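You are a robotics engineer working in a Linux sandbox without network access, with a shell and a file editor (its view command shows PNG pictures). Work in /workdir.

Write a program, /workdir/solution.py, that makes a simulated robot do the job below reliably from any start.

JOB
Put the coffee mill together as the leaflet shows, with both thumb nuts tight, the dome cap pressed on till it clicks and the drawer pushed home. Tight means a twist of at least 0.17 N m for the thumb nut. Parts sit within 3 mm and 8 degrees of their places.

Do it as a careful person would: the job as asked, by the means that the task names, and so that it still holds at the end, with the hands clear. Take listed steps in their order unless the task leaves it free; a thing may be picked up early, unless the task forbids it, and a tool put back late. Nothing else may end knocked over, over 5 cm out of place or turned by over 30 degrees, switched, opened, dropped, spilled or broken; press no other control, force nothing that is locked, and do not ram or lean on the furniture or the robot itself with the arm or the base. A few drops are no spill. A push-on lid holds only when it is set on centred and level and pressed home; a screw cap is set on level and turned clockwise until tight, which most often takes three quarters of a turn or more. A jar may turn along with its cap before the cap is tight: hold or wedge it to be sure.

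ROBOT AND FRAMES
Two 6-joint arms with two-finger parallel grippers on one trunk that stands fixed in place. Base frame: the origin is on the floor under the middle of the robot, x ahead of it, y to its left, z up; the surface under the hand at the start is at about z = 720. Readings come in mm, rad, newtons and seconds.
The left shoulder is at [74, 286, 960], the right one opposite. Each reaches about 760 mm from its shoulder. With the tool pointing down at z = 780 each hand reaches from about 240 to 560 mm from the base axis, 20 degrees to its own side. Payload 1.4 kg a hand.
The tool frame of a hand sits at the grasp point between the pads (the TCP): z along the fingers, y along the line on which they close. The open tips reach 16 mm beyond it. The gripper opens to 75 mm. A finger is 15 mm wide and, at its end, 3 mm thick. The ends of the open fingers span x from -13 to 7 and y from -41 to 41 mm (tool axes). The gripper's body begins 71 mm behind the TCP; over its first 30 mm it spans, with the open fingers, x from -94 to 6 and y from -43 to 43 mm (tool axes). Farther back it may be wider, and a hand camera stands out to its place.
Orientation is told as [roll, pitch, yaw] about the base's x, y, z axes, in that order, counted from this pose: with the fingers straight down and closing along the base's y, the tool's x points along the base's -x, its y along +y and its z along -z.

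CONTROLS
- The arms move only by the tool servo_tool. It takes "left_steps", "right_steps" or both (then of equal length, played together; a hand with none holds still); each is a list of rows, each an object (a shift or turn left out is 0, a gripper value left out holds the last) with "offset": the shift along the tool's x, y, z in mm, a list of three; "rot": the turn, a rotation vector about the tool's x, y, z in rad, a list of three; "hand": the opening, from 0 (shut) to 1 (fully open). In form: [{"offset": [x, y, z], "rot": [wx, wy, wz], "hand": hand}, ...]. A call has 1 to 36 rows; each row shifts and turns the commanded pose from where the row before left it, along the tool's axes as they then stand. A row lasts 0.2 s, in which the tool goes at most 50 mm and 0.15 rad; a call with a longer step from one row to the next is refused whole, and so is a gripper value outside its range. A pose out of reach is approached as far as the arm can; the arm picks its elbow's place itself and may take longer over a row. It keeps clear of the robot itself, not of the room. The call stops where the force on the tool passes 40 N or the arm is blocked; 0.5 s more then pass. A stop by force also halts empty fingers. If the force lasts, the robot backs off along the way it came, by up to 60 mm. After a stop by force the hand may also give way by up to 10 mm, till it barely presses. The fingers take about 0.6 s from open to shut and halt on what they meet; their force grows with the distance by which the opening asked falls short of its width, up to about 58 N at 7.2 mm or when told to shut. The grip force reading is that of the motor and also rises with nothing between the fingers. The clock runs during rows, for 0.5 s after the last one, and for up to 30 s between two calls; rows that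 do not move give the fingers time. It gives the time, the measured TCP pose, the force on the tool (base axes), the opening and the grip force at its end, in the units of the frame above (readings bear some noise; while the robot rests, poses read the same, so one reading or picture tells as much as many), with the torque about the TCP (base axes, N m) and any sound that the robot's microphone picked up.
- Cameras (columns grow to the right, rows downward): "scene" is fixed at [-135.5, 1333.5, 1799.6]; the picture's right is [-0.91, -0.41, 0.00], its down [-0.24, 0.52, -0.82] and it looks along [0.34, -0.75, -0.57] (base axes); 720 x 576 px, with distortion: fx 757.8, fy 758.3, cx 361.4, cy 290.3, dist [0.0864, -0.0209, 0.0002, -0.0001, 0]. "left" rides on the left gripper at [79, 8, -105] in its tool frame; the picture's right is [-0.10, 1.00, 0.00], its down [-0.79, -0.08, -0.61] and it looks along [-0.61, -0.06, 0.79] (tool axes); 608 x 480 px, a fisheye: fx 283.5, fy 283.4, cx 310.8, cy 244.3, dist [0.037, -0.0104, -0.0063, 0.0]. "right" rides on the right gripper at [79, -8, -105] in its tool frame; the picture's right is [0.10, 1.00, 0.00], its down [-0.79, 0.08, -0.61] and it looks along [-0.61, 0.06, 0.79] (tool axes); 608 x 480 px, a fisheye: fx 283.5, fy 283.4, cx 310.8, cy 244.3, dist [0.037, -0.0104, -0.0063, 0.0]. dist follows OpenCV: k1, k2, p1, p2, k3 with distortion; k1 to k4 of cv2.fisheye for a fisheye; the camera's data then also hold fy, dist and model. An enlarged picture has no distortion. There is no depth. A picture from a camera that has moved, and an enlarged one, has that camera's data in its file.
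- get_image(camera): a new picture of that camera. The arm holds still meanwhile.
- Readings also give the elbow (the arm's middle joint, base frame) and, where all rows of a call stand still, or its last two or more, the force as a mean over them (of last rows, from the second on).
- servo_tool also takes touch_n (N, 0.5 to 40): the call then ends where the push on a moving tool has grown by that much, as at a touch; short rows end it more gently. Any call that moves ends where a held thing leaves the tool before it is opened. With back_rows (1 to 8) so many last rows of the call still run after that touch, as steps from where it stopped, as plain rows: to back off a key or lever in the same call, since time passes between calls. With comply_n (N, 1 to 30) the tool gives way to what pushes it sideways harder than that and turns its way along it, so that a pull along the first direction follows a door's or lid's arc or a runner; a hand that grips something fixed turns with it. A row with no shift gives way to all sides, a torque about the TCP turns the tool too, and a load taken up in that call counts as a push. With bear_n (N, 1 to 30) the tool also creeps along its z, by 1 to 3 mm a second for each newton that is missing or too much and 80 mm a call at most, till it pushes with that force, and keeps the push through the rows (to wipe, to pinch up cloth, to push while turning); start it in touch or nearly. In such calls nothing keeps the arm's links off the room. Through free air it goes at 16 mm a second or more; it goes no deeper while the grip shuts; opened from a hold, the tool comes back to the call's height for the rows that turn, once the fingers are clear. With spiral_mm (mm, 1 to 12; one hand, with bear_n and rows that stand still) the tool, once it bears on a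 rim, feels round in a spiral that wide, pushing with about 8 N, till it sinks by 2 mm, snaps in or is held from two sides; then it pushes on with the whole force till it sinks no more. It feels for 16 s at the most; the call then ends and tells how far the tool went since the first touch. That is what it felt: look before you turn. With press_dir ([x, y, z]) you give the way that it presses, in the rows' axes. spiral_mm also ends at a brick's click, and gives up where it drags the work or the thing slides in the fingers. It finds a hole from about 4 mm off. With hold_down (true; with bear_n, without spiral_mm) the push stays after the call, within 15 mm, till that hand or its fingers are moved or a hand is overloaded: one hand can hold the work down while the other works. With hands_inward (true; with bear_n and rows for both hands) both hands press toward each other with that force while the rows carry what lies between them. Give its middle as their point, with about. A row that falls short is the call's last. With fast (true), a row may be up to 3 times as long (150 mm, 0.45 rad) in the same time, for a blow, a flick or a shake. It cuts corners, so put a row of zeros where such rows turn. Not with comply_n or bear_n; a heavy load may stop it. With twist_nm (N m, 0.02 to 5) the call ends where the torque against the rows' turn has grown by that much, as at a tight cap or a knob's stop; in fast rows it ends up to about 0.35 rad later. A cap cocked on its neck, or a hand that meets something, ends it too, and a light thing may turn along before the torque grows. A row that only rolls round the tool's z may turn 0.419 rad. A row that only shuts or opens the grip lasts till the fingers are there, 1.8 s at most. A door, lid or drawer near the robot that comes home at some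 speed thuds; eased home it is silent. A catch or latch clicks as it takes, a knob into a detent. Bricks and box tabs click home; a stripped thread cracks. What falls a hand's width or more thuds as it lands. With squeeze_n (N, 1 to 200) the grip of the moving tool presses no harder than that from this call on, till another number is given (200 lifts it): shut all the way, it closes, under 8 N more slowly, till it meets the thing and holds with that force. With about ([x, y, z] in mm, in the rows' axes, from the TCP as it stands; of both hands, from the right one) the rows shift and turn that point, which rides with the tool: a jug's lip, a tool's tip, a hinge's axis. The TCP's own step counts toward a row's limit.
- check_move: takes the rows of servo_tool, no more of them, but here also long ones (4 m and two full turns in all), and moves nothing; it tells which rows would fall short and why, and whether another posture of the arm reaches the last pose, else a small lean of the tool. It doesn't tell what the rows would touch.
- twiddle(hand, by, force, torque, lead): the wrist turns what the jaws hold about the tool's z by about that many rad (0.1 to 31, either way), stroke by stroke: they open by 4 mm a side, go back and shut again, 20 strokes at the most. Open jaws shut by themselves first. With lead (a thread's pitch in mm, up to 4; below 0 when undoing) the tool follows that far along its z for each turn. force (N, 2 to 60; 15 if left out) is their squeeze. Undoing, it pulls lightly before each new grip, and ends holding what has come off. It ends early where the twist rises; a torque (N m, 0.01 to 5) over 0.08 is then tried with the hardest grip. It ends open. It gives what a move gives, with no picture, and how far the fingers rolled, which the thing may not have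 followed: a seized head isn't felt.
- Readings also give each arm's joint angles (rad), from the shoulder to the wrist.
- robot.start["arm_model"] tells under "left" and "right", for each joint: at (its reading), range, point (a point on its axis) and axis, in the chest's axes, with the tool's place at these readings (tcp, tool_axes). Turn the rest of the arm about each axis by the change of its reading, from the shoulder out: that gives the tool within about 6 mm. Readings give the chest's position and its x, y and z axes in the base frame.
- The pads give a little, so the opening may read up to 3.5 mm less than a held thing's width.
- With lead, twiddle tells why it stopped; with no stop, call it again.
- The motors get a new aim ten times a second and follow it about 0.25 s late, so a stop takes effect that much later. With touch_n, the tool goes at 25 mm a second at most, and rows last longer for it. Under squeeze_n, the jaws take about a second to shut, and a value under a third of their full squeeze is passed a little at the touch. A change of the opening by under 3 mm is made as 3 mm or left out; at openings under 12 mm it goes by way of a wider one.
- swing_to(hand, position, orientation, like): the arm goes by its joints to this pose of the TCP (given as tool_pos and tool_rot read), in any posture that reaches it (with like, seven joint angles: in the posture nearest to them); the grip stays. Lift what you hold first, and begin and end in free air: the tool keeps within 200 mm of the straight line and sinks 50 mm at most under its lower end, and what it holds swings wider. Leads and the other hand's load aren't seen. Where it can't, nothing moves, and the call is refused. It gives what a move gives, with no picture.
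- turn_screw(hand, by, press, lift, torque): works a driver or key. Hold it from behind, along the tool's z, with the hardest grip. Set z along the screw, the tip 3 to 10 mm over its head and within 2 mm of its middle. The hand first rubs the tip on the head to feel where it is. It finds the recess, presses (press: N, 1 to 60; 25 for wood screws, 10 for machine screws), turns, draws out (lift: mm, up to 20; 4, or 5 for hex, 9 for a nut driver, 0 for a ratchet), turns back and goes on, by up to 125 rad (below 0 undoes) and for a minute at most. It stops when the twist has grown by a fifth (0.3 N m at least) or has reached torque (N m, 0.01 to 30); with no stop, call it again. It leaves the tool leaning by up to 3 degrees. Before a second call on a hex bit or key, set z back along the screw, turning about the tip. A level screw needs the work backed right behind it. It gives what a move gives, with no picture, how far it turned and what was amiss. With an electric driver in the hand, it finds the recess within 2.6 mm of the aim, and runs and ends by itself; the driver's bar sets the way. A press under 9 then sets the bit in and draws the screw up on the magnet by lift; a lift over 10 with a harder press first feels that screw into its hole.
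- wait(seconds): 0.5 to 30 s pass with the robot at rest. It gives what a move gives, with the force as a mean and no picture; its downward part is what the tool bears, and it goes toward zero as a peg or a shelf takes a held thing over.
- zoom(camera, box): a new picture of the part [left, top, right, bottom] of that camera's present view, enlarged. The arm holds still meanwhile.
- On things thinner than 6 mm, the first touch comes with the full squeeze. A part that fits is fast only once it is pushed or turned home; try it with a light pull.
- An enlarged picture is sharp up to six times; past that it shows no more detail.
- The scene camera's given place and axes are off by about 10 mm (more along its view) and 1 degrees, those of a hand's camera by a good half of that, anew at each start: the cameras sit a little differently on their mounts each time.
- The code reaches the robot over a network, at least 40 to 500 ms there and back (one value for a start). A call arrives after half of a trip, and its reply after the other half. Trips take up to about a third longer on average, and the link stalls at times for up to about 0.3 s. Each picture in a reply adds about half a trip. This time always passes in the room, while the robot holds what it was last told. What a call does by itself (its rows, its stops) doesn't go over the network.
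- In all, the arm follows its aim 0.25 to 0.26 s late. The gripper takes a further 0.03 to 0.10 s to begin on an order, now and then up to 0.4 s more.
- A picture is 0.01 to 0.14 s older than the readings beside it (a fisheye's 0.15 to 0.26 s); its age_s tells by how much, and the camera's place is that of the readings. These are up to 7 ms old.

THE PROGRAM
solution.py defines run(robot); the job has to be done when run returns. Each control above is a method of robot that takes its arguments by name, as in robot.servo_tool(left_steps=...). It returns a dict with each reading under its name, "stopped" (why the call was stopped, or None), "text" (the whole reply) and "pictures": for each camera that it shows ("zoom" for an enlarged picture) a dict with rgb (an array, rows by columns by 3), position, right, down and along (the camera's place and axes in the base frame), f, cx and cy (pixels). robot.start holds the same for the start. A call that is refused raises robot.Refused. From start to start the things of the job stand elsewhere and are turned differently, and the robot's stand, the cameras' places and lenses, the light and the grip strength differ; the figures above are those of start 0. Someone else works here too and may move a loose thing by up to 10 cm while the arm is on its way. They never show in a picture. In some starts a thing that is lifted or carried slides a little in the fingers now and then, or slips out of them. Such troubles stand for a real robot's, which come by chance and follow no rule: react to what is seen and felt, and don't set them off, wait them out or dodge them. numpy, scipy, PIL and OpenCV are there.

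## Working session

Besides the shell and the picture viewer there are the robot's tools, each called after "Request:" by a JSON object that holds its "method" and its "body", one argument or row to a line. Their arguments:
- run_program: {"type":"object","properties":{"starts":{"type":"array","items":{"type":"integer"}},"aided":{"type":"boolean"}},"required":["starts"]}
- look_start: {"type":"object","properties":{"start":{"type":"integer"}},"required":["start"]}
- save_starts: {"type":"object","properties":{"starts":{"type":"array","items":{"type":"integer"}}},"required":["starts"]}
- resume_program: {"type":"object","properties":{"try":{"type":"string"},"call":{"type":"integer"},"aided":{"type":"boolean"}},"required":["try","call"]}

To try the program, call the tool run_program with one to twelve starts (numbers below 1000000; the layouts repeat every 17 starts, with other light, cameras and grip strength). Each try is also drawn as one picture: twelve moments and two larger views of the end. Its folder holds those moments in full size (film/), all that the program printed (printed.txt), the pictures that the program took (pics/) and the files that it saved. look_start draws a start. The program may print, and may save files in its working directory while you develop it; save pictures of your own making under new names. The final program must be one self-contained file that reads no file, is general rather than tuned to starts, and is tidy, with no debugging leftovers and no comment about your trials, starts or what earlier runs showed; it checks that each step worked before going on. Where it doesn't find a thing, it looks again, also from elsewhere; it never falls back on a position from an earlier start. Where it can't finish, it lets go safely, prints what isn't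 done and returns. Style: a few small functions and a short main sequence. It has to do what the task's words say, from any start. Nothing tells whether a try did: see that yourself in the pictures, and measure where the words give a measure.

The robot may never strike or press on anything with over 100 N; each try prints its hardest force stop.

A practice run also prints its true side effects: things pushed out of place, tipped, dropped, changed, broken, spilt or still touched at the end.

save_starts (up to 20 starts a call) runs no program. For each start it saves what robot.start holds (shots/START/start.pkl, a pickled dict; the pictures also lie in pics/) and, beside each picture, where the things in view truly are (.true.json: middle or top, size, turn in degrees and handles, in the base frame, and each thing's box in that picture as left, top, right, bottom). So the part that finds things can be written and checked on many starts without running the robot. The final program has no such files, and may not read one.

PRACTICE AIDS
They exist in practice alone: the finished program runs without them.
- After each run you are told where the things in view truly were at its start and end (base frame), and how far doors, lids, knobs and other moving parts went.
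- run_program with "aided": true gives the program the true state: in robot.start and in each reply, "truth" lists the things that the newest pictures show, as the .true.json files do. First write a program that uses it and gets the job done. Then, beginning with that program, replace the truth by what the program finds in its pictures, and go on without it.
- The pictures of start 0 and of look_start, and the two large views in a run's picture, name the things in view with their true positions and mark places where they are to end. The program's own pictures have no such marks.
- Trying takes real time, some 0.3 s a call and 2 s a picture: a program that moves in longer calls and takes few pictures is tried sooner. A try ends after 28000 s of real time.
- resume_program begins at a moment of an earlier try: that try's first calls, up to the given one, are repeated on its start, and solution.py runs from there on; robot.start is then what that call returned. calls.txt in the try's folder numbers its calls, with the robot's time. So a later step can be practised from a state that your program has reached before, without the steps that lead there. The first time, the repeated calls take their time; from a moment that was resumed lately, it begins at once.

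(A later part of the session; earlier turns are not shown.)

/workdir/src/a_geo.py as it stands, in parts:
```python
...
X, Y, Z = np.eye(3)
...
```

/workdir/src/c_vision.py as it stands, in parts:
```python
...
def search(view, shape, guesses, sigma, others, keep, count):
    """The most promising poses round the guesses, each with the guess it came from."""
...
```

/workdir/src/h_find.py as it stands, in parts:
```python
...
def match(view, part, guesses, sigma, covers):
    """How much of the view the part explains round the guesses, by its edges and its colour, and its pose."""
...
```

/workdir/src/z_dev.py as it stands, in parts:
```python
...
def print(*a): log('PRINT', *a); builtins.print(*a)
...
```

```bash
cd /workdir; cat > tools/nuts2.py <<'E'
# compact view of the nut strokes in a log, with torque readings
import sys, re
for path in sys.argv[1:]:
    print('==', path); out = ''; on = False
    for l in open(path):
        if l.startswith('stroke'): on = True; out += '\n' + l.strip() + ': '
        elif l.startswith('CHECKPOINT') and on: on = False; out += ' ' + ' '.join(l.split()[1:2] + l.split()[5:7])
        elif not on: continue
        elif re.match(r' d\d+ nut', l): out += '[h%.1f] ' % (float(re.search(r'at \[(.*?)\]', l).group(1).split()[2]) - 4)
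        elif l.startswith('   #'):
            m = re.search(r'row (\d+) \(.*?\): (\w+ \w+ \w+)', l); out += '<%s %s>' % (m.group(1), m.group(2).split()[1][:5]) if m else '<?>'
        elif l.startswith(('   light', '   firm')): out += l.split()[0][0] + '%d ' % round(100 * float(re.search(r' M (\S+)', l).group(1)))
        elif l.startswith('   astray'): out += 'A '
        elif l.startswith('PRINT'): out += l.strip()[19:]
    print(out)
E
python tools/nuts2.py runs/031_start{1,4,8,9,11,12,13,15,16}/log.txt | cut -c1-1000
```

```text
== runs/031_start1/log.txt

stroke right tilt 47.99 85.01 35.0: [h6.2] [h6.1] l13 [h5.4] [h5.9] f12 l14 [h6.4] [h5.6] f14 [h5.5] [h5.4] f6 [h6.1]  the nut is not down.
stroke right tilt 53.99 90.01 35.0: [h5.4] [h4.8] l8 [h5.2] [h4.5] f11 [h4.3] [h4.4] f10 [h5.2]  the nut is not down.
stroke right tilt 53.99 90.01 35.0: [h4.7] [h4.5] l13 [h4.7] [h4.1] f9 [h4.5] [h4.8] f6 [h4.1]  the nut is not down.
stroke right tilt 47.99 85.01 35.0: [h5.2] [h4.6] l10 A [h4.7] [h4.2] l10 [h4.6] [h4.6] f9 [h3.9] [h4.2] f16 l10 [h4.5] [h3.9] f9 [h4.1] [h3.6] f11 [h4.4]  the nut is not down.
stroke right tilt 53.99 90.01 35.0: [h-2.4] [h3.0] l9 [h3.1] [h2.8] f8 [h2.8] [h2.8] f15 [h3.5]  the nut is not down.
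stroke right tilt 53.99 90.01 35.0: [h3.2] [h2.8] l15 [h2.4] [h2.5] f7 [h2.9] [h2.4] f17 [h2.9]  5nut t 1182.1
stroke left tilt 23.99 -5.0 -95.01: [h7.5] [h7.0] l7 l7 l6 l10 l12 l3 [h5.7] l11 l5 l4 l7 l3 l5 [h4.1] l9 l9 l10 l9 l6 l5 [h2.9] l4 l-5 l5 l6 f6 f3 [h1.5] f9 f10 f57 f53 f50 f76 [h1.2] <11 torqu>f-5 [h1.8] [h1.3] <11 torqu>f6 [h1.7]  6nut t 1593.0
== runs/031_start4/log.txt

stroke right tilt 29.99 50.0 -5.0: [h7.6] [h7.2] l2 l6 l12 l10 l5 l1 [h6.0] l11 l13 l5 l11 l15 l9 [h5.0] l4 l11 l3 l12 l5 l5 [h4.3] l11 l7 l8 l11 l5 l10 [h3.6] l12 l9 l14 l9 l12 l5 [h2.9] l7 l12 l8 l10 l8 l6 [h2.0] l3 l5 f1 f10 f4 f7 [h1.4] f9 f5 f10 f7 f8 f31 [h0.7] <5 torqu>f18 [h1.0] [h0.7] f30 f25 f36 f12 f25 f32 [h0.7] <8 torqu>f12 [h1.0] [h0.7] f32 f33 f36 f48 f34 f50 [h0.7] f37 f37 f29 f40 f53 f41 [h0.6] <9 torqu>f-4 [h0.9] [h0.8] f45 f43 f45 f46 f54 f57 [h0.6] <4 torqu>f-3 [h0.7] [h0.5] f55 f48 f48 f46 f47 f65 [h0.6] <5 torqu>f-6 [h1.0] [h0.5] f70 f51 f66 f49 f55 f51 [h0.8] f51 f48 f57 f38 f46 f38 [h0.5] <4 torqu>f12 [h0.9] [h-0.7] f52 f42 f39 f33 f37 f32 [h0.7]  the nut is not down.
stroke right tilt 29.99 55.0 -5.0: [h1.1] [h0.8] f-2 f-8 f-3 f-2 f-5 f-5 [h1.0] f-3 f-4 f3 f0 f0 f7 [h0.9] <5 torqu>f-7 [h1.2] [h1.0] f1 f4 f3 f3 f9 f11 [h0.9] <6 torqu>f1 [h1.3] [h1.0] f10 f7 f12 f11 f-7 f17 [h0.9] f17 f25 f13 f19 f15 f22 [h0.4] <6 torqu>f-8 [h1.4] [h0.7] f22 f23 f22 f20 f26 f27 [h0.4] <7 torqu>f4 [h0.9] [h0.7] f14 f25 f19 f29 f34 f26 [h0.7] <7 torqu>f3 [h1.1] [h0.6] f23 f17 f30 f30 f31 f33 [h0.6] <8 torqu>f5 [h1.2] [h0.9] f37 f28 f29 f41 f33 f35 [h0.5] <8 torqu>f-12 [h1.1] [h0.8] f33 f45 f31 f38 f40 f38 [h0.6] <8 torqu>f-3 [h1.3] [h0.8] f31 f41 f38 f42 f42 f39 [h0.5] <8 torqu>f-2 [h1.0] [h0.8] f41 f43 f37 f46 f45 f44 [h0.6] f50 f44 f46 f42 f51 f42 [h1.3]  the nut is not down.
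stroke right tilt 29.99 60.0 -5.0: [h0.9] [h0.5] f55 f54 f52 f52 f54 f46 [h0.2] <4 torqu>f-10 [h1.0] [h0.6] f42 f67 f57 f53 f48 f64 [h0.5] <11 torqu>f-8 [h1.0] [h0.6] f56 A [h0.9] [h0.7] f59 f50 f52 f47 f59 f51 [h0.6] <11 torqu>f20 [h1.2] [h0.7] f48 f47 f52 f66 f55 f53 [h0.8] <11 torqu>f1 [h1.2] [h0.7] f68 f67 f51 f57 f59 f54 [h0.8] <11 torqu>f6 [h1.3] [h0.8] f52 f71 f52 f62 f60 f62 [h0.6] <11 torqu>f16 [h1.1] [h0.9] f56 f70 f52 f65 f68 f54 [h0.8] <5 torqu>f1 [h1.2] [h0.9] f51 f52 f77 f62 f62 f58 [h0.9] <11 torqu>f5 [h1.4] [h1.0] f73 f52 f66 f71 f56 f57 [h0.7] <4 torqu>f13 [h1.2] [h0.9] f53 f51 f54 f60 f52 f70 [h0.9] <5 torqu>f5 [h1.3] [h0.8] f53 f51 f48 f50 f49 f50 [h1.3]  the nut is not down.
stroke right tilt 29.99 65.0 -5.0: [h0.8] [h0.5] f11 f21 f23 f20 f5 f19 [h0.2] <4 torqu>f18 [h0.9] [h0.4] f18 f16 f11 f5 f12 f5 [h0.3] <4 torqu>f20 [h0.8] [h0.3] f2 f12 f12 f3 f3 f15 [h0.4] f-7 f3 f-1 f1 f-5 f-3 [h0.2] f14 f0 f-6 f5 f-4 f3 [h0.4] <5 torqu>f13 [h1.1] [h0.5] f0 f-7 f-3 f-4 f-9 f-2 [h0.4] f-6 f-7 f-1 f-1 f-3 f-1 [h0.1] f-7 f-3 f-3 f-5 f-3 f-2 [h0.4] <5 torqu>f-7 [h1.1] [h0.8] f-1 f-2 f-6 f0 f2 f-5 [h0.4] f-4 f2 f7 f-2 f-3 f6 [h0.6] <5 torqu>f1 [h1.4] [h0.5] f5 f1 f2 f3 f7 f4 [h0.6] f9 f8 f2 f6 f12 f10 [h0.3] <5 torqu>f4 [h1.2] [h0.7] f10 f6 f3 f3 f12 f10 [h0.6] f15 f6 f7 f10 f13 f9 [h0.5] <6 torqu>f-4 [h1.3] [h0.7] f5 f10 f7 f7 f11 f11 [h1.1]  the nut is not down.
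stroke right tilt 29.99 70.01 -10.0: [h0.9] [h0.4] f23 f27 f11 f32 f29 f32 [h0.5] f26 f26 f18 f30 f36 f31 [h0.3] <7 torqu>f-9 [h1.0] [h0.3] f32 f30 f32 f33 f37 f31 [h0.3] <7 torqu>f-2 [h1.1] [h0.3] f31 f29 f33 f28 f28 f28 [h0.4] f35 f41 f22 f33 f33 f36 [h2.8] <10 held>l-1 [h1.3] [h0.4] f30 f35 f32 f37 f31 f37 [h0.4] <8 torqu>f1 [h1.1] [h0.5] f33 f37 f35 f32 f31 f34 [h0.4] f26 f34 f39 f32 f37 f37 [h0.5] <8 torqu>f-9 [h1.1] [h0.7] f36 f35 f35 f35 f31 f41 [h0.4] <8 torqu>f5 [h1.2] [h0.3] f32 f38 f30 f36 f38 f35 [h0.6] f37 f35 f40 f43 f35 f39 [h0.7] f35 f35 f28 f33 f26 f24 [h0.6] <8 torqu>f-3 [h1.2] [h0.5] f38 f38 f35 f35 f37 f39 [h0.5] f22 f36 f33 f40 f39 f39 [h0.5] <8 torqu>f-5 [h1.1]  the nut is not down.
stroke right tilt 29.99 75.01 -5.0: [h1.3] [h0.9] f49 f49 f50 f54 f58 f60 [h0.7] <9 torqu>f-3 [h1.3] [h0.9] f50 f51 f48 f52 f54 f57 [h0.6] <9 torqu>f-6 [h1.3] [h1.5] f57 f58 f57 f53 f50 f59 [h0.7] f41 f55 f48 f51 f57 f50 [h0.6] <10 torqu>f-7 [h1.1] [h0.9] f51 f42 f58 f56 f51 f49 [h0.7] f48 f54 f49 f52 f53 f54 [h0.6] <10 torqu>f8 [h1.0] [h0.7] f54 f56 f53 f51 f52 f51 [h0.7] <10 torqu>f13 [h1.2] [h0.7] f58 f55 f50 f52 f54 f53 [h0.5] <10 torqu>f-5 [h1.3] [h0.6] f46 f54 f48 f54 f57 f41 [h0.6] f55 f52 f58 f59 f57 [h1.2] [h4.9] f53 <11 held>l4 [h2.6] [h0.7] f55 f53 f55 f57 f57 f53 [h0.6] <10 torqu>f18 [h1.0] [h0.7] f47 f38 f49 f54 f61 f52 [h0.7] <10 torqu>f2 [h2.3] [h0.7] f49 [h1.0]  5nut t 4875.2
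stroke left tilt 29.99 0.0 -90.01: [h7.2] [h6.9] l6 l6 l-5 l5 l9 l11 [h5.0] l5 l11 l1 l8 l9 l6 [h3.1] l9 l8 l2 l4 l4 f7 [h2.1] l9 f3 f7 f7 f12 f5 [h1.8] f7 f5 f5 f10 f1 f6 [h0.6] f40 f11 f27 f20 f22 f26 [h0.6] <7 torqu>f-1 [h1.3] [h0.2] f38 f43 f32 f7 <1 held> the hand met something.
stroke left tilt 35.99 0.0 -90.01: [h0.8] [h0.0] f27 A [h0.7] [h2.5] l17 A [h0.4] [h0.0] f27 A [h0.6] [h-0.2] f29 A [h0.8] [h0.1] f51 A [h0.0] [h-0.3] f37 A [h0.6] [h-0.1] f29 f34 f39 [h0.8] [h-0.2] f36 [h1.0]  6nut t 5450.2
== runs/031_start8/log.txt

stroke right tilt 59.99 75.01 35.0: [h5.8] [h5.5] l3 l9 l10 l12 l8 l6 [h5.0] l7 l6 l13 l7 l9 l12 [h4.4] l3 l7 l8 l9 l8 l5 [h3.7] l2 l4 l13 l9 l8 l7 [h3.0] l9 l8 l7 l8 l7 l8 [h2.2] l13 l9 l8 l12 f2 f11 [h1.5] f10 f9 A [h1.3] [h0.9] f9 f2 f8 f9 f7 f6 [h0.4] f2 f7 f5 f7 f8 f23 [h-0.2] <5 torqu>f14 [h-0.2] [h-0.3] f2 f18 <11 held>f-3 [h-0.1] [h-0.3] <6 torqu>f2 [h0.0]  5nut t 1235.7
stroke left tilt 29.99 10.0 -80.01: [h7.8] [h7.4] l12 l10 l9 l10 l8 l8 [h5.9] l10 l5 l7 l7 l7 l3 [h4.3] l11 l11 l6 l11 l4 l6 [h3.0] l13 l2 l5 l9 l5 f13 [h1.4] f8 f50 f33 f34 f34 f29 [h1.3] <5 torqu>f6 [h1.5] [h1.2] f22 f24 f24 f15 f17 f16 [h0.8] <4 torqu>f23 [h2.3] [h1.5] f8 f1 f16 [h1.5] [h1.1] f-3 f8 f1 f9 f20 f18 [h1.0] <5 torqu>f3 [h-0.8] [h0.8] f8 f19 f-3 f32 f19 f22 [h1.2] <6 torqu>f-2 [h1.6] [h1.3] f31 f28 f31 f43 f34 f44 [h1.3] f32 f36 f44 f41 f54 f43 [h1.2] <8 torqu>f-5 [h1.5] [h1.3] f46 f46 f36 f48 f53 f60 [h1.4] <9 torqu>f-6 [h1.7] [h1.3] f51 f48 f67 f69 f52 f53 [h1.4] <10 torqu>f0 [h1.8] [h1.4] f54 f41 f72 f54 f56 f51 [h1.5] <5 torqu>f-4 [h1.4]  the nut is not down.
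stroke left tilt 29.99 10.0 -80.01: [h1.5] [h1.4] <11 torqu>f14 [h1.6] [h1.4] f54 f70 f55 f57 f62 f59 [h0.7] <4 torqu>f-11 [h1.3] [h1.1] f54 f48 f58 f50 f72 f44 [h1.1] <4 torqu>f-2 [h1.6] [h1.3] <11 torqu>f10 [h1.7]  6nut t 2137.1
== runs/031_start9/log.txt

stroke right tilt 53.99 85.01 35.0: [h6.1] [h6.6] l5 l8 l6 l5 l10 l7 [h4.9] l4 l8 l13 l8 l9 l9 [h4.1] l9 l9 l6 l8 l7 l8 [h3.4] l7 l8 l5 l10 l9 l10 [h2.7] l10 l6 l11 l9 l3 l11 [h2.0] l7 f3 f11 f9 f15 f11 [h1.2] f7 f1 f9 f11 f12 f7 [h0.5] f10 f7 f9 f6 f11 f13 [h-0.3] <6 torqu>f11 [h0.6] [h-0.5] f36 f34 f37 f43 f36 f42 [h-0.5] <11 torqu>f9 [h0.0] [h-0.5] f23 f48 f39 f63 f50 f68 [h-0.1] f39 f35 f36 f44 f30 f28 [h-0.1] <3 torqu>f18 [h1.0] [h-0.4] A [h-0.2] [h-0.3] f26 f41 f33 f19 f7 f11 [h-0.3] <4 torqu>f13 [h0.0] [h-0.2] f8 f7 f8 f5 f-3 f-4 [h-1.1] <4 torqu>f4 [h-0.1] [h-0.4] f-4 [h0.0]  5nut t 987.5
stroke left tilt 23.99 5.0 -85.01: [h7.7] [h7.0] l8 l10 l7 l9 l7 l9 [h5.4] l9 l4 l9 l12 l3 l12 [h3.9] l10 l4 l6 l3 l10 l5 [h2.5] l9 l6 l8 f8 f7 f6 [h1.2] f11 f11 f9 f72 f51 f51 [h0.7] <5 torqu>f-12 [h1.3] [h0.7] f44 f48 f68 f47 f59 f39 [h0.9] <4 torqu>f6 [h1.5] [h0.9] f49 f35 f36 f49 f28 f25 [h1.0] <5 torqu>f12 [h1.6] [h1.0] f14 f16 f13 f5 f6 f7 [h0.9] <4 torqu>f30 [h2.7] [h1.2] f-1 f-3 f-3 f0 f4 f-5 [h0.6] f3 f-6 f12 f12 f11 f13 [h0.9] <5 torqu>f2 [h1.5] [h1.1] f18 f19 f10 f26 f23 f21 [h1.1] f27 f27 f26 f30 f31 f40 [h0.8] <8 torqu>f-4 [h1.5] [h0.9] <8 torqu>f18 [h1.7]  6nut t 1633.0
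== runs/031_start11/log.txt

stroke right tilt 53.99 85.01 35.0: [h6.4] [h5.6] l10 l7 l9 l7 l3 l9 [h4.7] l13 l11 l12 l6 l6 l11 [h3.4] l4 l10 l12 l11 l12 l8 [h3.1] l11 l12 l9 l3 l17 l11 [h2.3] l11 l9 l11 f10 f6 f8 [h1.8] f9 f5 f15 f5 f12 f12 [h1.0] f7 f10 f5 f8 f8 f10 [h0.0] f6 f6 f11 f7 f9 f8 [h-0.6] f56 f22 f7 f-2 f3 <11 held>f-1 [h0.3] [h-0.5] f11 f3 <11 held>f6 [h0.1] [h-0.9] <11 held>f3 [h-0.2]  5nut t 931.6
stroke left tilt 29.99 -10.0 -100.01: [h8.1] [h7.6] l5 l9 l-3 l9 l10 l5 [h6.5] l7 l10 l5 l12 l6 l7 [h4.7] l6 l9 l5 l7 l6 l10 [h3.2] l9 l2 l4 l10 l5 f6 [h1.6] f19 f41 f53 f50 f53 f53 [h1.1] f54 f50 f45 f51 f51 f52 [h1.5] <10 torqu>f6 [h2.0] [h1.5] <10 torqu>f11 [h2.1]  6nut t 1308.9
== runs/031_start12/log.txt

stroke right tilt 53.99 85.01 40.0: [h7.0] [h6.4] l10 l7 l9 l11 l4 l6 [h5.7] l10 l12 l10 l13 l9 l11 [h4.9] l2 l8 l7 l6 l10 l12 [h3.9] l11 l12 l11 l12 l5 l12 [h3.3] l6 l8 l12 l10 l6 l7 [h2.5] l14 l13 l11 l7 l9 f9 [h1.9] l9 f0 f11 f6 f9 f11 [h0.9] f12 f6 f10 f15 f3 f5 [h0.5] f11 f28 f2 f29 f36 f36 [h0.1] f31 f32 f53 f37 f39 f45 [h0.1] f33 f32 f41 f34 f35 f35 [h0.3] <9 torqu>f-5 [h0.7] [h-0.1] f38 f67 f42 f38 f47 f67 [h0.3] <11 torqu>f15 [h0.7] [h0.6] f44 [h1.0]  5nut t 1127.2
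stroke left tilt 23.99 0.0 -90.01: [h8.7] [h8.1] l5 l8 l7 l4 l7 l0 [h7.0] l8 l6 l4 l7 l7 l11 [h5.4] l7 l10 l8 l11 l7 l3 [h3.8] l11 l4 l5 l4 l3 l6 [h2.4] l20 l21 l28 f12 f37 f39 [h2.6] <4 torqu>l-7 [h2.6] [h2.2] f18 l11 f29 f50 f37 f43 [h2.2] <5 torqu>l-9 [h2.8] [h2.3] <8 torqu>f3 [h2.7] [h2.4] f42 l17 l23 f54 f49 f50 [h2.1] <5 torqu>l-25 [h2.5] [h2.2] f49 [h2.5] [h2.2] f52 l27 f51 f44 f63 f69 [h2.3] <4 torqu>l-11 [h2.8] [h2.4] <10 torqu>f9 [h2.5] [h2.3] f56 l33 l29 f56 f75 f65 [h2.1] <4 torqu>l-8 [h2.8] [h2.4] f57 <13 held>l0 [h2.7] [h3.0] f83 l33 l44 l28 l33 f62 [h2.5] <4 torqu>l-8 [h2.8] [h2.3] <11 torqu>f15 [h2.8] [h2.3] f59 l35 l41 f45 f61 f75 [h2.2]  the nut is not down.
stroke left tilt 23.99 5.0 -85.01: [h2.3] [h2.2] <14 held>l6 [h2.3] [h2.2] f14 l38 l31 f15 f14 f7 [h2.1] l44 l28 f2 f-2 f0 f3 [h2.0] <4 torqu>l3 [h2.4] [h2.2] f4 l21 f13 f13 f15 f10 [h1.8] l1 f19 f15 f11 f22 f24 [h1.5] <6 torqu>f-7 [h2.2] [h1.9] f23 f29 f33 f35 f25 f25 [h1.7] <6 torqu>f-3 [h2.4] [h2.4] f28 l14 l0 f31 f32 f19 [h2.2] <6 torqu>l-3 [h2.6] [h2.1] f34 l16 f36 f39 f46 f38 [h2.1] <5 torqu>l-11 [h2.4] [h2.1] f40 l18 f50 f44 f44 f45 [h1.9] <6 torqu>l-1 [h2.1] [h2.4] f50 l20 l16 f45 f46 f46 [h1.6] <8 torqu>f-6 [h2.1] [h2.0] f47 l26 f49 f58 f49 f63 [h1.7] <8 torqu>f-1 [h2.2] [h1.9] f47 [h2.5]  6nut t 2456.7
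== runs/031_start13/log.txt

stroke right tilt 29.99 60.0 -15.0: [h8.0] [h7.6] l15 l5 l4 l13 l8 l8 [h6.8] l8 l10 l8 l10 l7 l14 [h5.2] l8 l8 l8 l11 l14 l9 [h4.4] l12 l8 l7 l14 l9 l10 [h3.1] l8 l5 l8 l9 l12 l5 [h1.9] l11 f20 f51 f25 f10 f13 [h1.5] f9 f6 f4 f-4 f-2 f-3 [h1.7] <4 torqu>f5 [h2.2] [h1.8] A [h2.1] [h1.7] f-3 <11 held>f-4 [h2.2] [h1.8] f6 f11 [h2.4] [h1.7] f3 f6 f5 f8 f8 f7 [h1.8] f10 f4 f16 f17 f22 f22 [h1.5] <7 torqu>f8 [h1.8] [h1.6] f15 f26 f23 f37 f28 f26 [h1.4] <7 torqu>f4 [h1.9] [h1.5] f36 f33 f45 f40 f31 f28 [h1.2] <8 torqu>f0 [h2.0] [h1.6] <8 torqu>f2 [h1.6]  5nut t 1165.8
stroke left tilt 29.99 -5.0 -95.01: [h7.5] [h7.1] l13 l5 l10 l4 l13 l8 [h5.8] l7 l6 l6 l5 l9 l4 [h4.4] l11 l5 l9 l11 l10 l6 [h2.8] l8 l6 l5 l5 f11 f5 [h1.5] f11 f7 f21 f9 f21 f23 [h1.1] f24 f27 f40 f32 f48 f43 [h1.2] f39 f37 f39 [h1.5] [h1.1] f39 f36 f54 f37 f42 f41 [h1.0] <9 torqu>f-10 [h1.4] [h0.8] f59 f39 f44 f45 f45 f53 [h1.0] f46 f44 f50 [h1.6] [h1.2] <11 torqu>f-2 [h1.8]  6nut t 1769.0
== runs/031_start15/log.txt

stroke right tilt 59.99 70.01 30.0: [h6.3] [h6.0] l10 l15 l2 l12 l12 l13 [h5.3] l7 l15 l10 l13 l11 l8 [h4.5] l11 l10 l11 l13 l14 l9 [h3.6] l12 l15 l10 l11 l0 l15 [h3.0] l14 l9 l8 l14 l16 l12 [h2.2] l10 l8 l13 f12 f11 f15 [h1.5] f11 f9 f8 f5 f11 f10 [h0.8] f10 f8 f12 f9 f11 f14 [h-0.1] f75 f32 f33 <9 held>f4 [h0.1] [h-0.1] f36 f25 <9 held>f3 [h0.1] [h0.1] A [h-0.1] [h-0.1] f9 [h0.2]  5nut t 1023.9
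stroke left tilt 29.99 -5.0 -95.01: [h7.9] [h7.6] l5 l1 l6 l4 l6 l5 [h6.3] l10 l5 l6 l5 l6 l7 [h4.6] l3 l6 l12 l9 l10 l4 [h3.1] l6 l3 l0 l3 l5 f5 [h1.7] f17 f54 f44 f65 f39 f39 [h1.8] <3 torqu>f15 [h2.4] [h1.5] f34 f35 f25 f22 f15 f10 [h1.5] <4 torqu>f17 [h2.5] [h1.7] f12 f1 f0 f-2 f-9 f-1 [h1.6] <5 torqu>f8 [h2.0] [h1.5] f1 f5 f9 f6 f14 f10 [h1.6] <6 torqu>f-1 [h2.0] [h1.7] <6 torqu>f9 [h2.1]  6nut t 1565.7
== runs/031_start16/log.txt

stroke right tilt 59.99 70.01 30.0: [h4.8] [h5.0] l9 l11 l16 l12 l9 l9 [h4.3] l4 l13 l12 l9 l10 l12 [h3.6] l14 l11 l11 l12 l8 l12 [h2.8] l7 l10 l16 l13 l10 l14 [h2.1] l13 l10 l11 f9 f7 f8 [h1.3] f17 f14 f8 f8 f10 f10 [h0.8] f9 f11 f4 f6 f10 f12 [h-0.2] f10 f4 f13 f11 f7 f5 [h-0.7] f29 f13 f25 <11 held>f-2 [h-0.7] [h-0.7] A [h9.9] [h0.0] <1 arm> the hand met something.
stroke right tilt 59.99 60.0 30.0: [h-11.2]  the nut is not where it was.[h-0.8] [h-0.8] f6 [h-0.9] [h-1.1] <9 held>f2 [h-1.7]  the nut is not where it was.[h-1.8] [h-2.3] [h0.0]  nut_held t 1259.2
stroke left tilt 29.99 0.0 -90.01: [h7.1] [h6.7] l5 A [h6.8] [h6.6] l5 l5 l2 l3 l7 l5 [h4.7] l9 l7 l6 l7 l8 l8 [h3.4] l7 l8 l8 l8 l2 l3 [h1.9] l5 f9 f2 f8 f4 f4 [h1.3] f14 f7 f13 f53 f53 f62 [h0.9] <4 torqu>f5 [h0.8] [h0.7] <5 torqu>f-1 [h0.9]  6nut t 1907.6
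```

```bash
cd /workdir; grep -B1 swing_to runs/031_start10/calls.txt | head -12; grep -n "PLAN collar" runs/031_start10/log.txt; awk '/PLAN collar/{f=1} f' runs/031_start10/log.txt | grep -v "^|\| mill 0" | cut -c1-130 | sed -n 1,150p
```

```text
175 251.8 s servo_tool
176 252.6 s swing_to
--
208 294.8 s servo_tool
209 295.6 s swing_to
--
295 407.6 s servo_tool
296 408.4 s swing_to
--
557 892.5 s servo_tool
558 893.3 s swing_to
--
446:PLAN collar right cost 6.26 G [ 1.3 -0.8 16.4] tilt 11.99 w 33 place None
554:PLAN collar right cost 0.48 G [-1.9 -3.3 11.3] tilt 23.99 w 33 place None
699:PLAN collar right cost 1.03 G [ 0.   3.8 15.3] tilt 23.99 w 33 place None
839:PLAN collar right cost 1.52 G [ 0.   4.7 15.6] tilt 17.99 w 33 place None
992:PLAN collar right cost 1.67 G [-4.   2.3 15.6] tilt 17.99 w 33 place None
1151:PLAN collar right cost 1.04 G [ 1.   3.6 15.3] tilt 23.99 w 33 place None
1309:PLAN collar right cost 1.77 G [-4.7  0.  15.6] tilt 17.99 w 33 place None
1460:PLAN collar right cost 1.88 G [-4.7  0.  15.6] tilt 17.99 w 33 place None
PLAN collar right cost 6.26 G [ 1.3 -0.8 16.4] tilt 11.99 w 33 place None
 d174 collar 0.81 at [-238.  -278.4  -83.9] lean 1 yaw 21 moved [-7.8  1.9  0.4  5.4 16.  -1.3]
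 d175 collar 0.74 at [-240.1 -279.1  -82.8] lean 0 yaw 20 moved [-2.1 -0.6  1.1  0.4  0.4 -0.2]
   off [ 1.3 -0.  -0.1 -0.5  0.   0.2]
   gap 32.8
 d176 collar 0.63 at [-242.6 -279.1  -57.2] lean 0 yaw 20 moved [ 0.2  0.1 -0.6 -0.1  0.1 -0.1]
CHECKPOINT collar_held 722 pics 191 t 1241.0 cpu 120.84
 d178 collar 0.67 at [ 3.6 -4.2 96.4] lean 1 yaw -60 moved [-0.1  0.3  0.4  0.8  0.4 -0.2]
 d179 spindle 0.73 at [-0.1  0.4 -5.7] lean 1 yaw -179 moved [ 0.3  0.1 -0.1 -0.5  1.5 -2.8]
   line up [ 1.6  2.   7.8  0.3 -0.7  0.4]
   line up [ 0.4  1.7  1.9  0.3 -0.1  0.1]
   line up [ 0.2  0.6 -1.7  0.1 -0.   0.2]
   sink [-0.7  0.5 26.4  0.   0.3  0. ] [-3.3 -0.5 -2.3]
   sink [ 0.6 -0.1 24.1  0.1 -0.1 -0. ] [ 6.7  2.3 -0.1]
   sink [-0.7  1.8 22.2  0.2 -0.2  0. ] [2.5 0.6 2.1]
   sink [ 1.4  0.1 22.2  0.2 -0.4 -0. ] [3.3 1.6 2.3]
   sink [ 1.1  0.5 21.7  0.3 -0.6 -0. ] [0.  0.4 1.7]
   stuck [ 1.1  0.5 21.7  0.3 -0.6 -0. ]
   felt [-0.2 -2.1 21.6 -0.2  0.1  0. ] [-0.6  0.3  0.7] bias [ 3.8 -0.5  3.4]
   sink [ 0.8 -0.8 21.7  0.3 -0.1 -0. ] [-8.5 -2.9 -1.2]
   sink [ 0.5  0.5 22.   0.3 -0.3 -0. ] [2.9 0.4 1.8]
 d184 collar 0.69 at [ 4.2  0.1 77.4] lean 2 yaw -60 moved [-0.  -0.   0.  -0.  -0.   0.1]
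 d185 spindle 0.37 at [-0.2  0.4 -5.8] lean 1 yaw -168 moved [-0.1  0.  -0.1 -0.2 -0.3 11.5]
   stuck [ 1.2 -0.8 22.4  0.4 -0.2 -0. ]
   felt [ 0.5 -1.4 21.9 -0.1  0.1 -0. ] [-2.8 -0.7  1.1] bias [3.4 0.5 3.4]
   sink [ 0.5  1.  22.1  0.3 -0.6  0. ] [-9.2 -3.2 -1.7]
   sink [ 1.5  0.3 22.1  0.5 -0.7 -0. ] [0.2 0.8 2.6]
 d187 collar 0.69 at [ 4.5  0.9 77.7] lean 2 yaw -60 moved [ 0.   0.   0.   0.1  0.  -0.1]
 d188 spindle 0.50 at [-0.1  0.4 -5.7] lean 1 yaw -166 moved [-0.   0.  -0.  -0.  -0.3 13.4]
   stuck [ 1.5  0.1 22.7  0.5 -0.7 -0. ]
   felt [ 0.7 -0.9 22.4  0.2 -0.3  0. ] [-1.8 -0.7  0.4] bias [2.9 1.3 3.4]
   sink [ 0.8  0.7 22.8  0.3 -0.5 -0. ] [-0.2  0.4  0.2]
   sink [ 1.7 -1.  22.6  0.4 -0.6 -0. ] [-6.1 -2.   1. ]
 d190 collar 0.68 at [ 4.6  1.1 77.7] lean 2 yaw -60 moved [-0.  0.  0.  0.  0.  0.]
 d191 spindle 0.44 at [-0.1  0.4 -5.8] lean 1 yaw -167 moved [-0.   0.  -0.  -0.1 -0.2 12.7]
   stuck [ 1.6  0.3 22.7  0.6 -0.6 -0. ]
   felt [-2.4 -0.3 13.2 -0.6  1.  -0. ] [-1.4 -0.6 -1.7] bias [4.3 1.4 3.4]
   sink [-0.7  0.5  7.7  0.1 -0.  -0. ] [-2.9 -0.8 -0.2]
   sink [-0.6  0.7  5.8  0.2 -0.  -0. ] [1.5 1.1 0. ]
   sink [-0.9  1.7  3.9  0.3 -0.4  0. ] [9.  2.3 1.6]
   sink [-0.9  0.1  2.6  0.2 -0.1  0. ] [-3.3 -1.4 -0.7]
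   sink [-0.8  0.5  2.6  0.2 -0.1  0. ] [-0.8 -0.9  2.7]
 d193 collar 0.68 at [ 2.3  1.6 57.7] lean 2 yaw -60 moved [-0.   0.   0.1 -0.1  0.2 -0. ]
 d194 spindle 0.66 at [-0.1  0.5 -5.6] lean 1 yaw 178 moved [-0.   0.1  0.2 -0.3 -0.3 -2.4]
   stuck [-0.1  0.3  2.7 -0.1  0.2  0. ]
 d196 collar 0.67 at [  2.5   0.4 102.5] lean 2 yaw -60 moved [ 0.  -0.  -0.3  0.3 -0.1 -0. ]
 d197 spindle 0.58 at [-0.2  0.5 -5.5] lean 1 yaw 180 moved [-0.1 -0.   0.   0.1 -0.3  1.5]
   line up [ 0.6 -0.7  1.3 -0.1 -0.3 -0.3]
   line up [-0.5 -0.6 -0.  -0.2 -0.1 -0. ]
   sink [-1.  -1.3 30.9 -0.2  0.1 -0. ] [-8.8 -3.4 -1.7]
   sink [ 0.   0.9 29.4 -0.2 -0.1  0. ] [3.2 0.6 0.9]
   sink [ 1.4  1.  25.2 -0.   0.1  0. ] [-0.1 -0.1 -0.2]
   sink [ 1.1  0.4 22.3  0.5 -0.3  0. ] [7.5 2.5 2.5]
   sink [ 0.7  1.3 21.1  0.6 -0.3  0. ] [-3.6 -0.9 -0.3]
   sink [ 0.8  2.3 21.   1.1 -0.3  0. ] [ 3.2 -0.5  6. ]
   stuck [ 0.8  2.3 21.   1.1 -0.3  0. ]
   felt [-1.4  0.2 21.1 -0.3  0.6  0. ] [-1.4 -0.5  0.3] bias [0.3 0.3 0. ]
   sink [ 0.7  0.7 21.2  0.3  0.  -0. ] [-8.7 -2.3 -1. ]
   sink [ 0.7  1.8 21.3  0.3 -0.1  0. ] [1.8 0.1 3.5]
 d201 collar 0.68 at [ 3.1  4.  77.8] lean 2 yaw -60 moved [-0.  -0.   0.3 -0.8  0.1 -0.2]
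 d202 spindle 0.49 at [-0.1  0.5 -5.5] lean 1 yaw -167 moved [-0.  -0.   0.   0.1 -0.  15.1]
   stuck [ 0.6  2.6 22.8 -0.3 -0.   0. ]
   felt [ 0.1  0.3 22.7 -0.1  0.2  0. ] [1.  1.1 1.9] bias [0.1 0.1 0. ]
   sink [ 1.5  0.5 22.9  0.5 -0.1 -0. ] [-7.6 -1.7 -0.9]
   sink [ 0.8  2.7 23.5  0.6 -0.4  0. ] [8.3 2.1 4.1]
 d204 collar 0.69 at [ 3.4  3.5 77.9] lean 2 yaw -60 moved [ 0.   0.  -0.   0.  -0.1  0. ]
 d205 spindle 0.65 at [-0.1  0.5 -5.6] lean 1 yaw -167 moved [-0.   0.  -0.1 -0.3  0.  14.5]
   stuck [ 1.4  1.6 22.9  0.7 -0.2  0. ]
   felt [-2.4 -2.4 10.4 -0.8  1.  -0. ] [-0.4  0.2 -0.8] bias [1.4 1.8 0. ]
   sink [-0.5 -0.6  3.9  0.  -0.2 -0. ] [4.6 2.1 1. ]
   sink [-1.2  0.3  2.6  0.1 -0.1 -0. ] [-2.4 -1.3  0.1]
   sink [-0.6 -0.1  2.4  0.2 -0.2 -0. ] [-0.8 -1.4  0.4]
   sink [ 0.2 -1.1  2.2  0.2 -0.3 -0. ] [2.6 0.3 5. ]
   sink [-0.8  0.6  2.5  0.4 -0.2 -0. ] [3.7 1.5 6.3]
 d207 collar 0.63 at [ 1.8  2.2 57.8] lean 2 yaw -60 moved [-0.1 -0.1 -0.  -0.4  0.3  0.1]
 d208 spindle 0.75 at [-0.1  0.6 -5.4] lean 1 yaw 179 moved [  0.    0.1   0.2  -0.1  -0.4 -14.1]
   stuck [-0.1  0.1  2.8 -0.2 -0.1  0. ]
   felt [-1.   0.1  1.7  0.4  0.2  0. ] [ 0.1 -0.8  2.2] bias [2.5 2.3 0. ]
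   sink [-0.4  0.3  2.4  0.4  0.  -0. ] [4.8 0.8 3.3]
   sink [-0.5  0.3  1.7  0.4  0.2 -0. ] [ 0.4 -1.2  1.8]
   sink [-0.5  0.5  1.8  0.6 -0.2 -0. ] [ 1.1 -1.1  3.5]
 d210 collar 0.66 at [ 1.7  2.1 56.9] lean 2 yaw -60 moved [-0.  -0.   0.  -0.1  0.1 -0. ]
 d211 spindle 0.67 at [-0.   0.6 -5.2] lean 1 yaw 179 moved [0.1 0.  0.2 0.2 0.  0.3]
   stuck [-0.3  0.3  1.9  0.7  0.  -0. ]
 d213 collar 0.64 at [ 1.8  2.2 57.1] lean 2 yaw -60 moved [ 0.   0.1  0.2  0.1 -0.   0. ]
 d214 spindle 0.68 at [ 0.1  0.7 -5.1] lean 1 yaw 180 moved [ 0.1  0.1  0.1 -0.1 -0.   0.4]
   entered [-0.3  0.3  2.1  0.6  0.  -0. ]
 d216 collar 0.79 at [ 2.8  2.3 60. ] lean 0 yaw -60 moved [ 1.9 -0.1  2.5 -0.5  1.6 -0.1]
  miss [ 0.8  0.3  5.   0.2  1.5 -0. ]
CHECKPOINT collar_in 825 pics 220 t 1392.9 cpu 129.9
PLAN collar right cost 0.48 G [-1.9 -3.3 11.3] tilt 23.99 w 33 place None
 d217 collar 0.79 at [ 0.3  0.  58. ] lean 0 yaw -60 moved [-2.5 -2.3 -2.   0.2 -0.2 -0. ]
 d218 collar 0.78 at [-0.2 -1.1 56.4] lean 0 yaw -60 moved [-0.5 -1.1 -1.7 -0.2 -0.1 -0. ]
   off [ 0.8  1.4  2.2  0.3 -0.1  0.3]
 d219 collar 0.77 at [ 0.2 -1.6 56.7] lean 0 yaw -60 moved [ 0.4 -0.5  0.3  0.1 -0.  -0.1]
   off [-0.   0.   0.  -0.2 -0.1  0. ]
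   gap 32.8
 d220 collar 0.80 at [ 1.7 -3.3 86.7] lean 0 yaw -60 moved [ 0.3  0.  -0.   0.  -0.2  0. ]
 d221 spindle 0.47 at [ 0.   0.2 -4.9] lean 2 yaw -174 moved [-0.  -0.5  0.2  3.1 -0.3  6.9]
CHECKPOINT collar_held 842 pics 224 t 1414.9 cpu 132.29
 d223 collar 0.80 at [-2.6  3.1 93. ] lean 1 yaw -60 moved [ 0. -0. -0.  0.  0. -0.]
 d224 spindle 0.66 at [ 0.   0.8 -5.1] lean 1 yaw -176 moved [-0.   0.1  0.  -0.2 -0.3  4.4]
   line up [-0.1  0.9  2.2 -0.   0.   0.1]
   line up [ 0.6  0.3  1.6 -0.  -0.1  0.1]
   sink [-0.6 -0.2 30.5 -0.2  0.2  0. ] [ 1.8  1.7 -0.5]
   sink [-0.8 -0.4 26.7 -0.2  0.2  0. ] [3.3 1.9 0.4]
   sink [-0.6 -0.3 23.9 -0.1  0.2  0. ] [0.1 0.3 0.4]
   sink [-0.6 -0.3 23.6 -0.1  0.1  0. ] [-2.  -0.2  1.9]
   sink [-0.5 -0.  23.5 -0.   0.   0. ] [2.5 1.9 6.3]
   stuck [-0.5 -0.  23.5 -0.   0.   0. ]
   felt [-1.1 -0.2 23.2  0.1  0.4  0. ] [0.3 1.3 4. ] bias [3.  0.9 0. ]
   sink [-0.7 -0.6 23.3  0.2  0.1  0. ] [-4.1 -2.1 -0.1]
   sink [-0.8  0.2 23.4  0.3 -0.2  0. ] [0.7 0.6 4. ]
 d228 collar 0.80 at [ 0.9  1.6 78.3] lean 1 yaw -60 moved [-0.1 -0.   0.  -0.   0.3 -0. ]
 d229 spindle 0.64 at [-0.   0.9 -5. ] lean 1 yaw 177 moved [-0.1  0.   0.1  0.3 -0.3 -6.7]
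   stuck [-0.1 -0.4 23.3  0.6  0.3  0. ]
   felt [-0.3 -1.1 23.4  0.2  0.1  0. ] [-1.2 -0.1  1.8] bias [3.2 1.7 0. ]
   sink [-0.1 -1.  23.4  0.2  0.1  0. ] [-5.  -2.2  0.6]
   sink [ 0.3 -0.8 23.9  0.2  0.   0. ] [5.1 2.5 5.5]
 d231 collar 0.80 at [ 0.6  1.9 78.5] lean 1 yaw -60 moved [-0.  0.  0. -0.  0. -0.]
 d232 spindle 0.61 at [-0.1  1.  -4.9] lean 1 yaw 177 moved [-0.1  0.1  0.1 -0.1 -0.  -0.6]
   stuck [-0.2 -0.5 23.5 -0.1 -0.1  0. ]
   felt [-0.3 -0.6 22.9  0.3  0.4  0. ] [0.6 1.8 2.7] bias [3.4 2.2 0. ]
   sink [-0.8  0.7 23.6  0.2 -0.2  0. ] [2.9 2.5 4.3]
   sink [-0.6  0.5 22.6  0.2 -0.2  0. ] [-3.1 -0.7  3.2]
 d234 collar 0.80 at [ 0.5  2.  78.6] lean 1 yaw -60 moved [-0.1 -0.   0.  -0.   0.  -0. ]
 d235 spindle 0.65 at [-0.2  1.1 -4.7] lean 1 yaw 176 moved [-0.1  0.1  0.1  0.  -0.  -0.4]
   stuck [-0.2 -0.4 23.6  0.2 -0.3 -0. ]
   felt [-1.1 -0.1 23.7 -0.   0.3  0. ] [-1.4  0.2  1.5] bias [4.2 2.3 0. ]
   sink [-0.8  0.3 23.7  0.2 -0.3 -0. ] [-7.3 -3.1  0.1]
   sink [-0.1 -0.3 23.7  0.3 -0.3 -0. ] [-2.   0.5  2. ]
 d237 collar 0.79 at [ 0.5  2.  78.6] lean 1 yaw -60 moved [ 0.1 -0.  -0.  -0.  -0.  -0. ]
 d238 spindle 0.65 at [-0.3  1.1 -4.6] lean 0 yaw 176 moved [-0.1  0.   0.1  0.1 -0.1 -0.1]
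   stuck [ 0.  -0.3 23.6  0.2 -0.3 -0. ]
 d240 collar 0.82 at [  0.7   2.4 102.6] lean 1 yaw -60 moved [-0.   0.   0.   0.1 -0.1  0.1]
 d241 spindle 0.68 at [-0.4  1.2 -4.6] lean 1 yaw 179 moved [-0.1  0.1  0.1  0.3 -0.4  2.6]
   line up [-0.4 -0.3  1.1 -0.2 -0.1  0. ]
   sink [-1.5 -0.8 31.5 -0.3  0.1  0. ] [ 0.2 -0.6  0. ]
   sink [ 0.2 -0.1 30.6  0.1 -0.1  0. ] [-1.5 -1.4 -0.4]
   sink [ 0.5 -0.3 28.2  0.1 -0.1 -0. ] [0.4 0.4 0.4]
   sink [ 0.5  0.5 24.4  0.1 -0.1  0. ] [ 0.  -0.9  0.1]
   sink [ 1.   0.1 23.4  0.2 -0.1 -0. ] [1.2 1.7 3.5]
   stuck [ 1.   0.1 23.4  0.2 -0.1 -0. ]
   felt [ 0.3  0.  23.4 -0.   0.3  0. ] [1.8 1.5 3.1] bias [0.2 0.5 0. ]
   sink [ 1.  -0.2 24.1  0.4 -0.3 -0. ] [5.  3.6 4.5]
   sink [ 0.4  1.4 23.4  0.4 -0.4  0. ] [1.4 2.  4.5]
 d244 collar 0.80 at [ 0.7  2.4 78.4] lean 1 yaw -60 moved [-0.  -0.  -0.  -0.1  0.1 -0.1]
 d245 spindle 0.67 at [-0.5  1.3 -4.3] lean 1 yaw 177 moved [-0.1  0.1  0.3 -0.1  0.  -1.8]
   stuck [ 0.8  0.3 23.4  0.6 -0.   0. ]
   felt [-0.3 -0.3 23.4  0.1  0.1 -0. ] [1.  1.1 2.2] bias [0.4 0.7 0. ]
```

```bash
cd /workdir; cat > tools/feels.py <<'E'
# per insertion: heights at which it was stuck / after feeling
import sys, re, collections
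out = collections.defaultdict(list)
for path in sys.argv[1:]:
    s = ''; name = None
    for l in open(path):
        if l.startswith('CHECKPOINT') and '_held' in l: name = l.split()[1][:-5]; s = path.split('start')[1].split('/')[0] + ':'
        elif name is None: continue
        elif l.startswith('   stuck'): s += ' s%.0f' % float(l.split('[')[1].split()[2])
        elif l.startswith('   felt'): s += '>%.0f' % float(l.split('[')[1].split()[2])
        elif l.startswith('  miss'): s += ' OK%.1f' % float(l.split('[')[1].split()[2]); out[name].append(s); name = None
        elif l.startswith('PRINT'): s += ' X(' + l.strip()[24:48] + ')'; out[name].append(s); name = None
for k, v in out.items():
    print('==', k); print(' | '.join(v))
E
python tools/feels.py runs/031_*/log.txt | cut -c1-2500
```

```text
== drawer
1: OK-1.6 | 10: OK-4.0 | 11: OK-3.0 | 12: OK-3.3 | 13: OK-2.0 | 15: OK-1.9 | 16: OK-2.8 | 4: OK-3.6 | 8: OK-3.6 | 9: OK-3.0
== bush
1: s18>14 OK0.3 | 10: OK1.5 | 11: OK0.5 | 12: s18>12 s5>1 OK0.8 | 13: OK0.7 | 15: s26>20 s20>8 OK0.7 | 16: s20>10 X(bush has slipped.) | 16: OK1.1 | 4: s20>13 OK0.8 | 8: X(bush has slipped.) | 8: s18>10 X(bush has slipped.) | 8: X(bush has slipped.) | 8: s20>20 s20>20 s20>8 OK-0.3 | 9: s18>6 OK-0.3
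== burr
1: OK-0.5 | 10: OK0.2 | 11: s17>18 s18>9 OK-0.3 | 12: OK-0.8 | 13: s17>18 s18>7 OK-0.7 | 15: OK-0.1 | 16: OK-0.3 | 4: s16>17 s20>16 s12>6 OK-0.6 | 8: s17>17 s18>12 s9>5 s3>1 OK-0.5 | 9: OK-0.4
== spindle
1: s16>10 s10>5 OK1.3 | 10: s19>12 s2 OK1.8 | 11: OK1.2 | 12: s1 OK1.4 | 13: s18>18 OK1.6 | 15: s8>-1 OK0.5 | 16: s22>18 s9>4 OK0.2 | 4: OK0.9 | 8: s11>9 OK1.0 | 9: s19>12 s9>2 OK0.8
== hopper
1: s21>17 s17>13 s9>2 OK0.5 | 10: X(hand met something.) | 10: X(case is not where it was) | 10: s14>13 s3>0 OK0.9 | 11: s33>28 s16>15 s10>5 OK0.8 | 12: s59>51 s42>33 s16>6 OK0.9 | 13: s9>0 OK0.3 | 15: s36>26 s21>18 s18>11 s10>2 OK0.4 | 16: s17>16 s15>14 s16>7 OK0.4 | 4: s43>35 s2 OK-0.1 | 8: s10>2 OK0.1 | 9: OK-0.0
== nut
1: s14>14 s16>15 s16>15 s16>15 s16 s15>8 OK9.1 | 1: s14>13 s15>14 s15>14 s15>8 OK6.9 | 10: s18>12 OK8.0 | 10: OK7.8 | 11: s16>16 s16>16 s15>7 OK8.4 | 11: s15>7 OK7.4 | 12: s16>8 OK8.2 | 12: s15>8 OK7.6 | 13: s13>6 OK8.0 | 13: s14>14 s15>15 s15>14 s15>8 OK7.2 | 15: s16>5 OK6.4 | 15: s15>7 OK7.1 | 16: s16>12 s15>12 s14>5 OK5.6 | 16: X(hand was stopped on its ) | 16: s16>7 OK7.5 | 4: s14>6 OK7.3 | 4: OK7.0 | 8: OK6.4 | 8: s14>6 OK6.9 | 9: s14>6 OK6.7 | 9: s14>7 OK7.0
== collar
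1: s21>20 s22>20 s22>11 s2 OK1.2 | 10: s22>22 s22>22 s23>22 s23>13 s3 s21>21 s23>23 s23>10 s3>2 s2 OK5.0 | 10: s24>23 s23>23 s24>23 s24>24 s24 s23>23 s23>23 s24>23 s24>23 s24 s23>22 s24>23 s24>23 s24>24 s24 X(collar does not go in.) | 10: s22>22 s23>23 s23>22 s23>22 s23 s22>22 s23>23 s23>23 s23>14 s3 s22>22 s23>23 s23>12 s2>2 s2 X(collar does not go in.) | 10: s3>2 s3>2 s3>3 s3>3 s3 s23>16 s4>3 s3>3 s3>4 s3 s23>17 s4>2 s3>3 s3>3 s3 X(collar does not go in.) | 10: s4>4 s4>4 s4>4 s4>4 s4 s23>23 s24>18 s4>3 s3>3 s3 s4>4 s4>4 s4>4 s4>4 s4 X(collar does not go in.) | 10: s23>18 s4>4 s4>3 s3>3 s3 s24>24 s4>4 s4>2 s3>3 s3 s23>23 s24>24 s24>24 s24>24 s24 X(collar does not go in.) | 10: s24>16 s4>4 s4>3 s3>3 s3 s24>23 s24>24 s24>18 s4>3 s3 s4>3 s4>4 s4>5 s4>4 s4 X(collar does not go in.) | 10: s23>22 s24>15 s4>4 s4>4 s4 s27>23 s24>14 s10>4 s4>3 s3 s23>23 s24>18 s4>4 s4>3 s3 X(collar does not go in.) | 11: s20>20 s22>16 s2 OK1.2 | 12: s21>21 s22>22 s22>10 s2>2 s2 s21>21 s22>14 s2>1 OK1.0 | 13: s20>19 s21>9 OK0.1 | 15: s20>21 s21>21 s21>21 s21>9 s1 OK0.7 | 16: s21>7 OK0.2 | 4: OK0.6 | 8: X(hand met something.) | 8: s20>20 s21>21 s21>14 s8>1 s1 OK0.3 | 9: s21>20 s21>21 s21>11 s1 OK0.0
== crank
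1: OK1.5 | 11: X(hand was stopped on its ) | 11: s11>4 OK0.7 | 12: s17>9 X(crank has slipped.) | 12: s10>10 s11>10 s11>11 s11>10 s11 X(crank has slipped.) | 12: OK1.1 | 13: X(case is not where it was) | 15: s11>5 OK0.6 | 16: s11>11 s12>5 X(crank has slipped.) | 16: X(crank does not go in.) | 16: s12>-0 OK2.9 | 4: s11>11 s13>1 OK1.6 | 8: s11>6 OK1.9 | 9: OK2.0
== cap
1: s8>8 s7>6 s7>6 s7>6 s7 s8>8 s7>7 s7>7 s7>1 OK0.5 | 11: s8>8 s8>2 OK0.9 | 12: OK-1.0 | 15: s7>7 s8>8 s8>8 OK0.1 | 4: s7>8 s7>7 s7>7 s7>7 s4 OK-0.2 | 8: s9>8 OK-0.2 | 9: OK0.6
```

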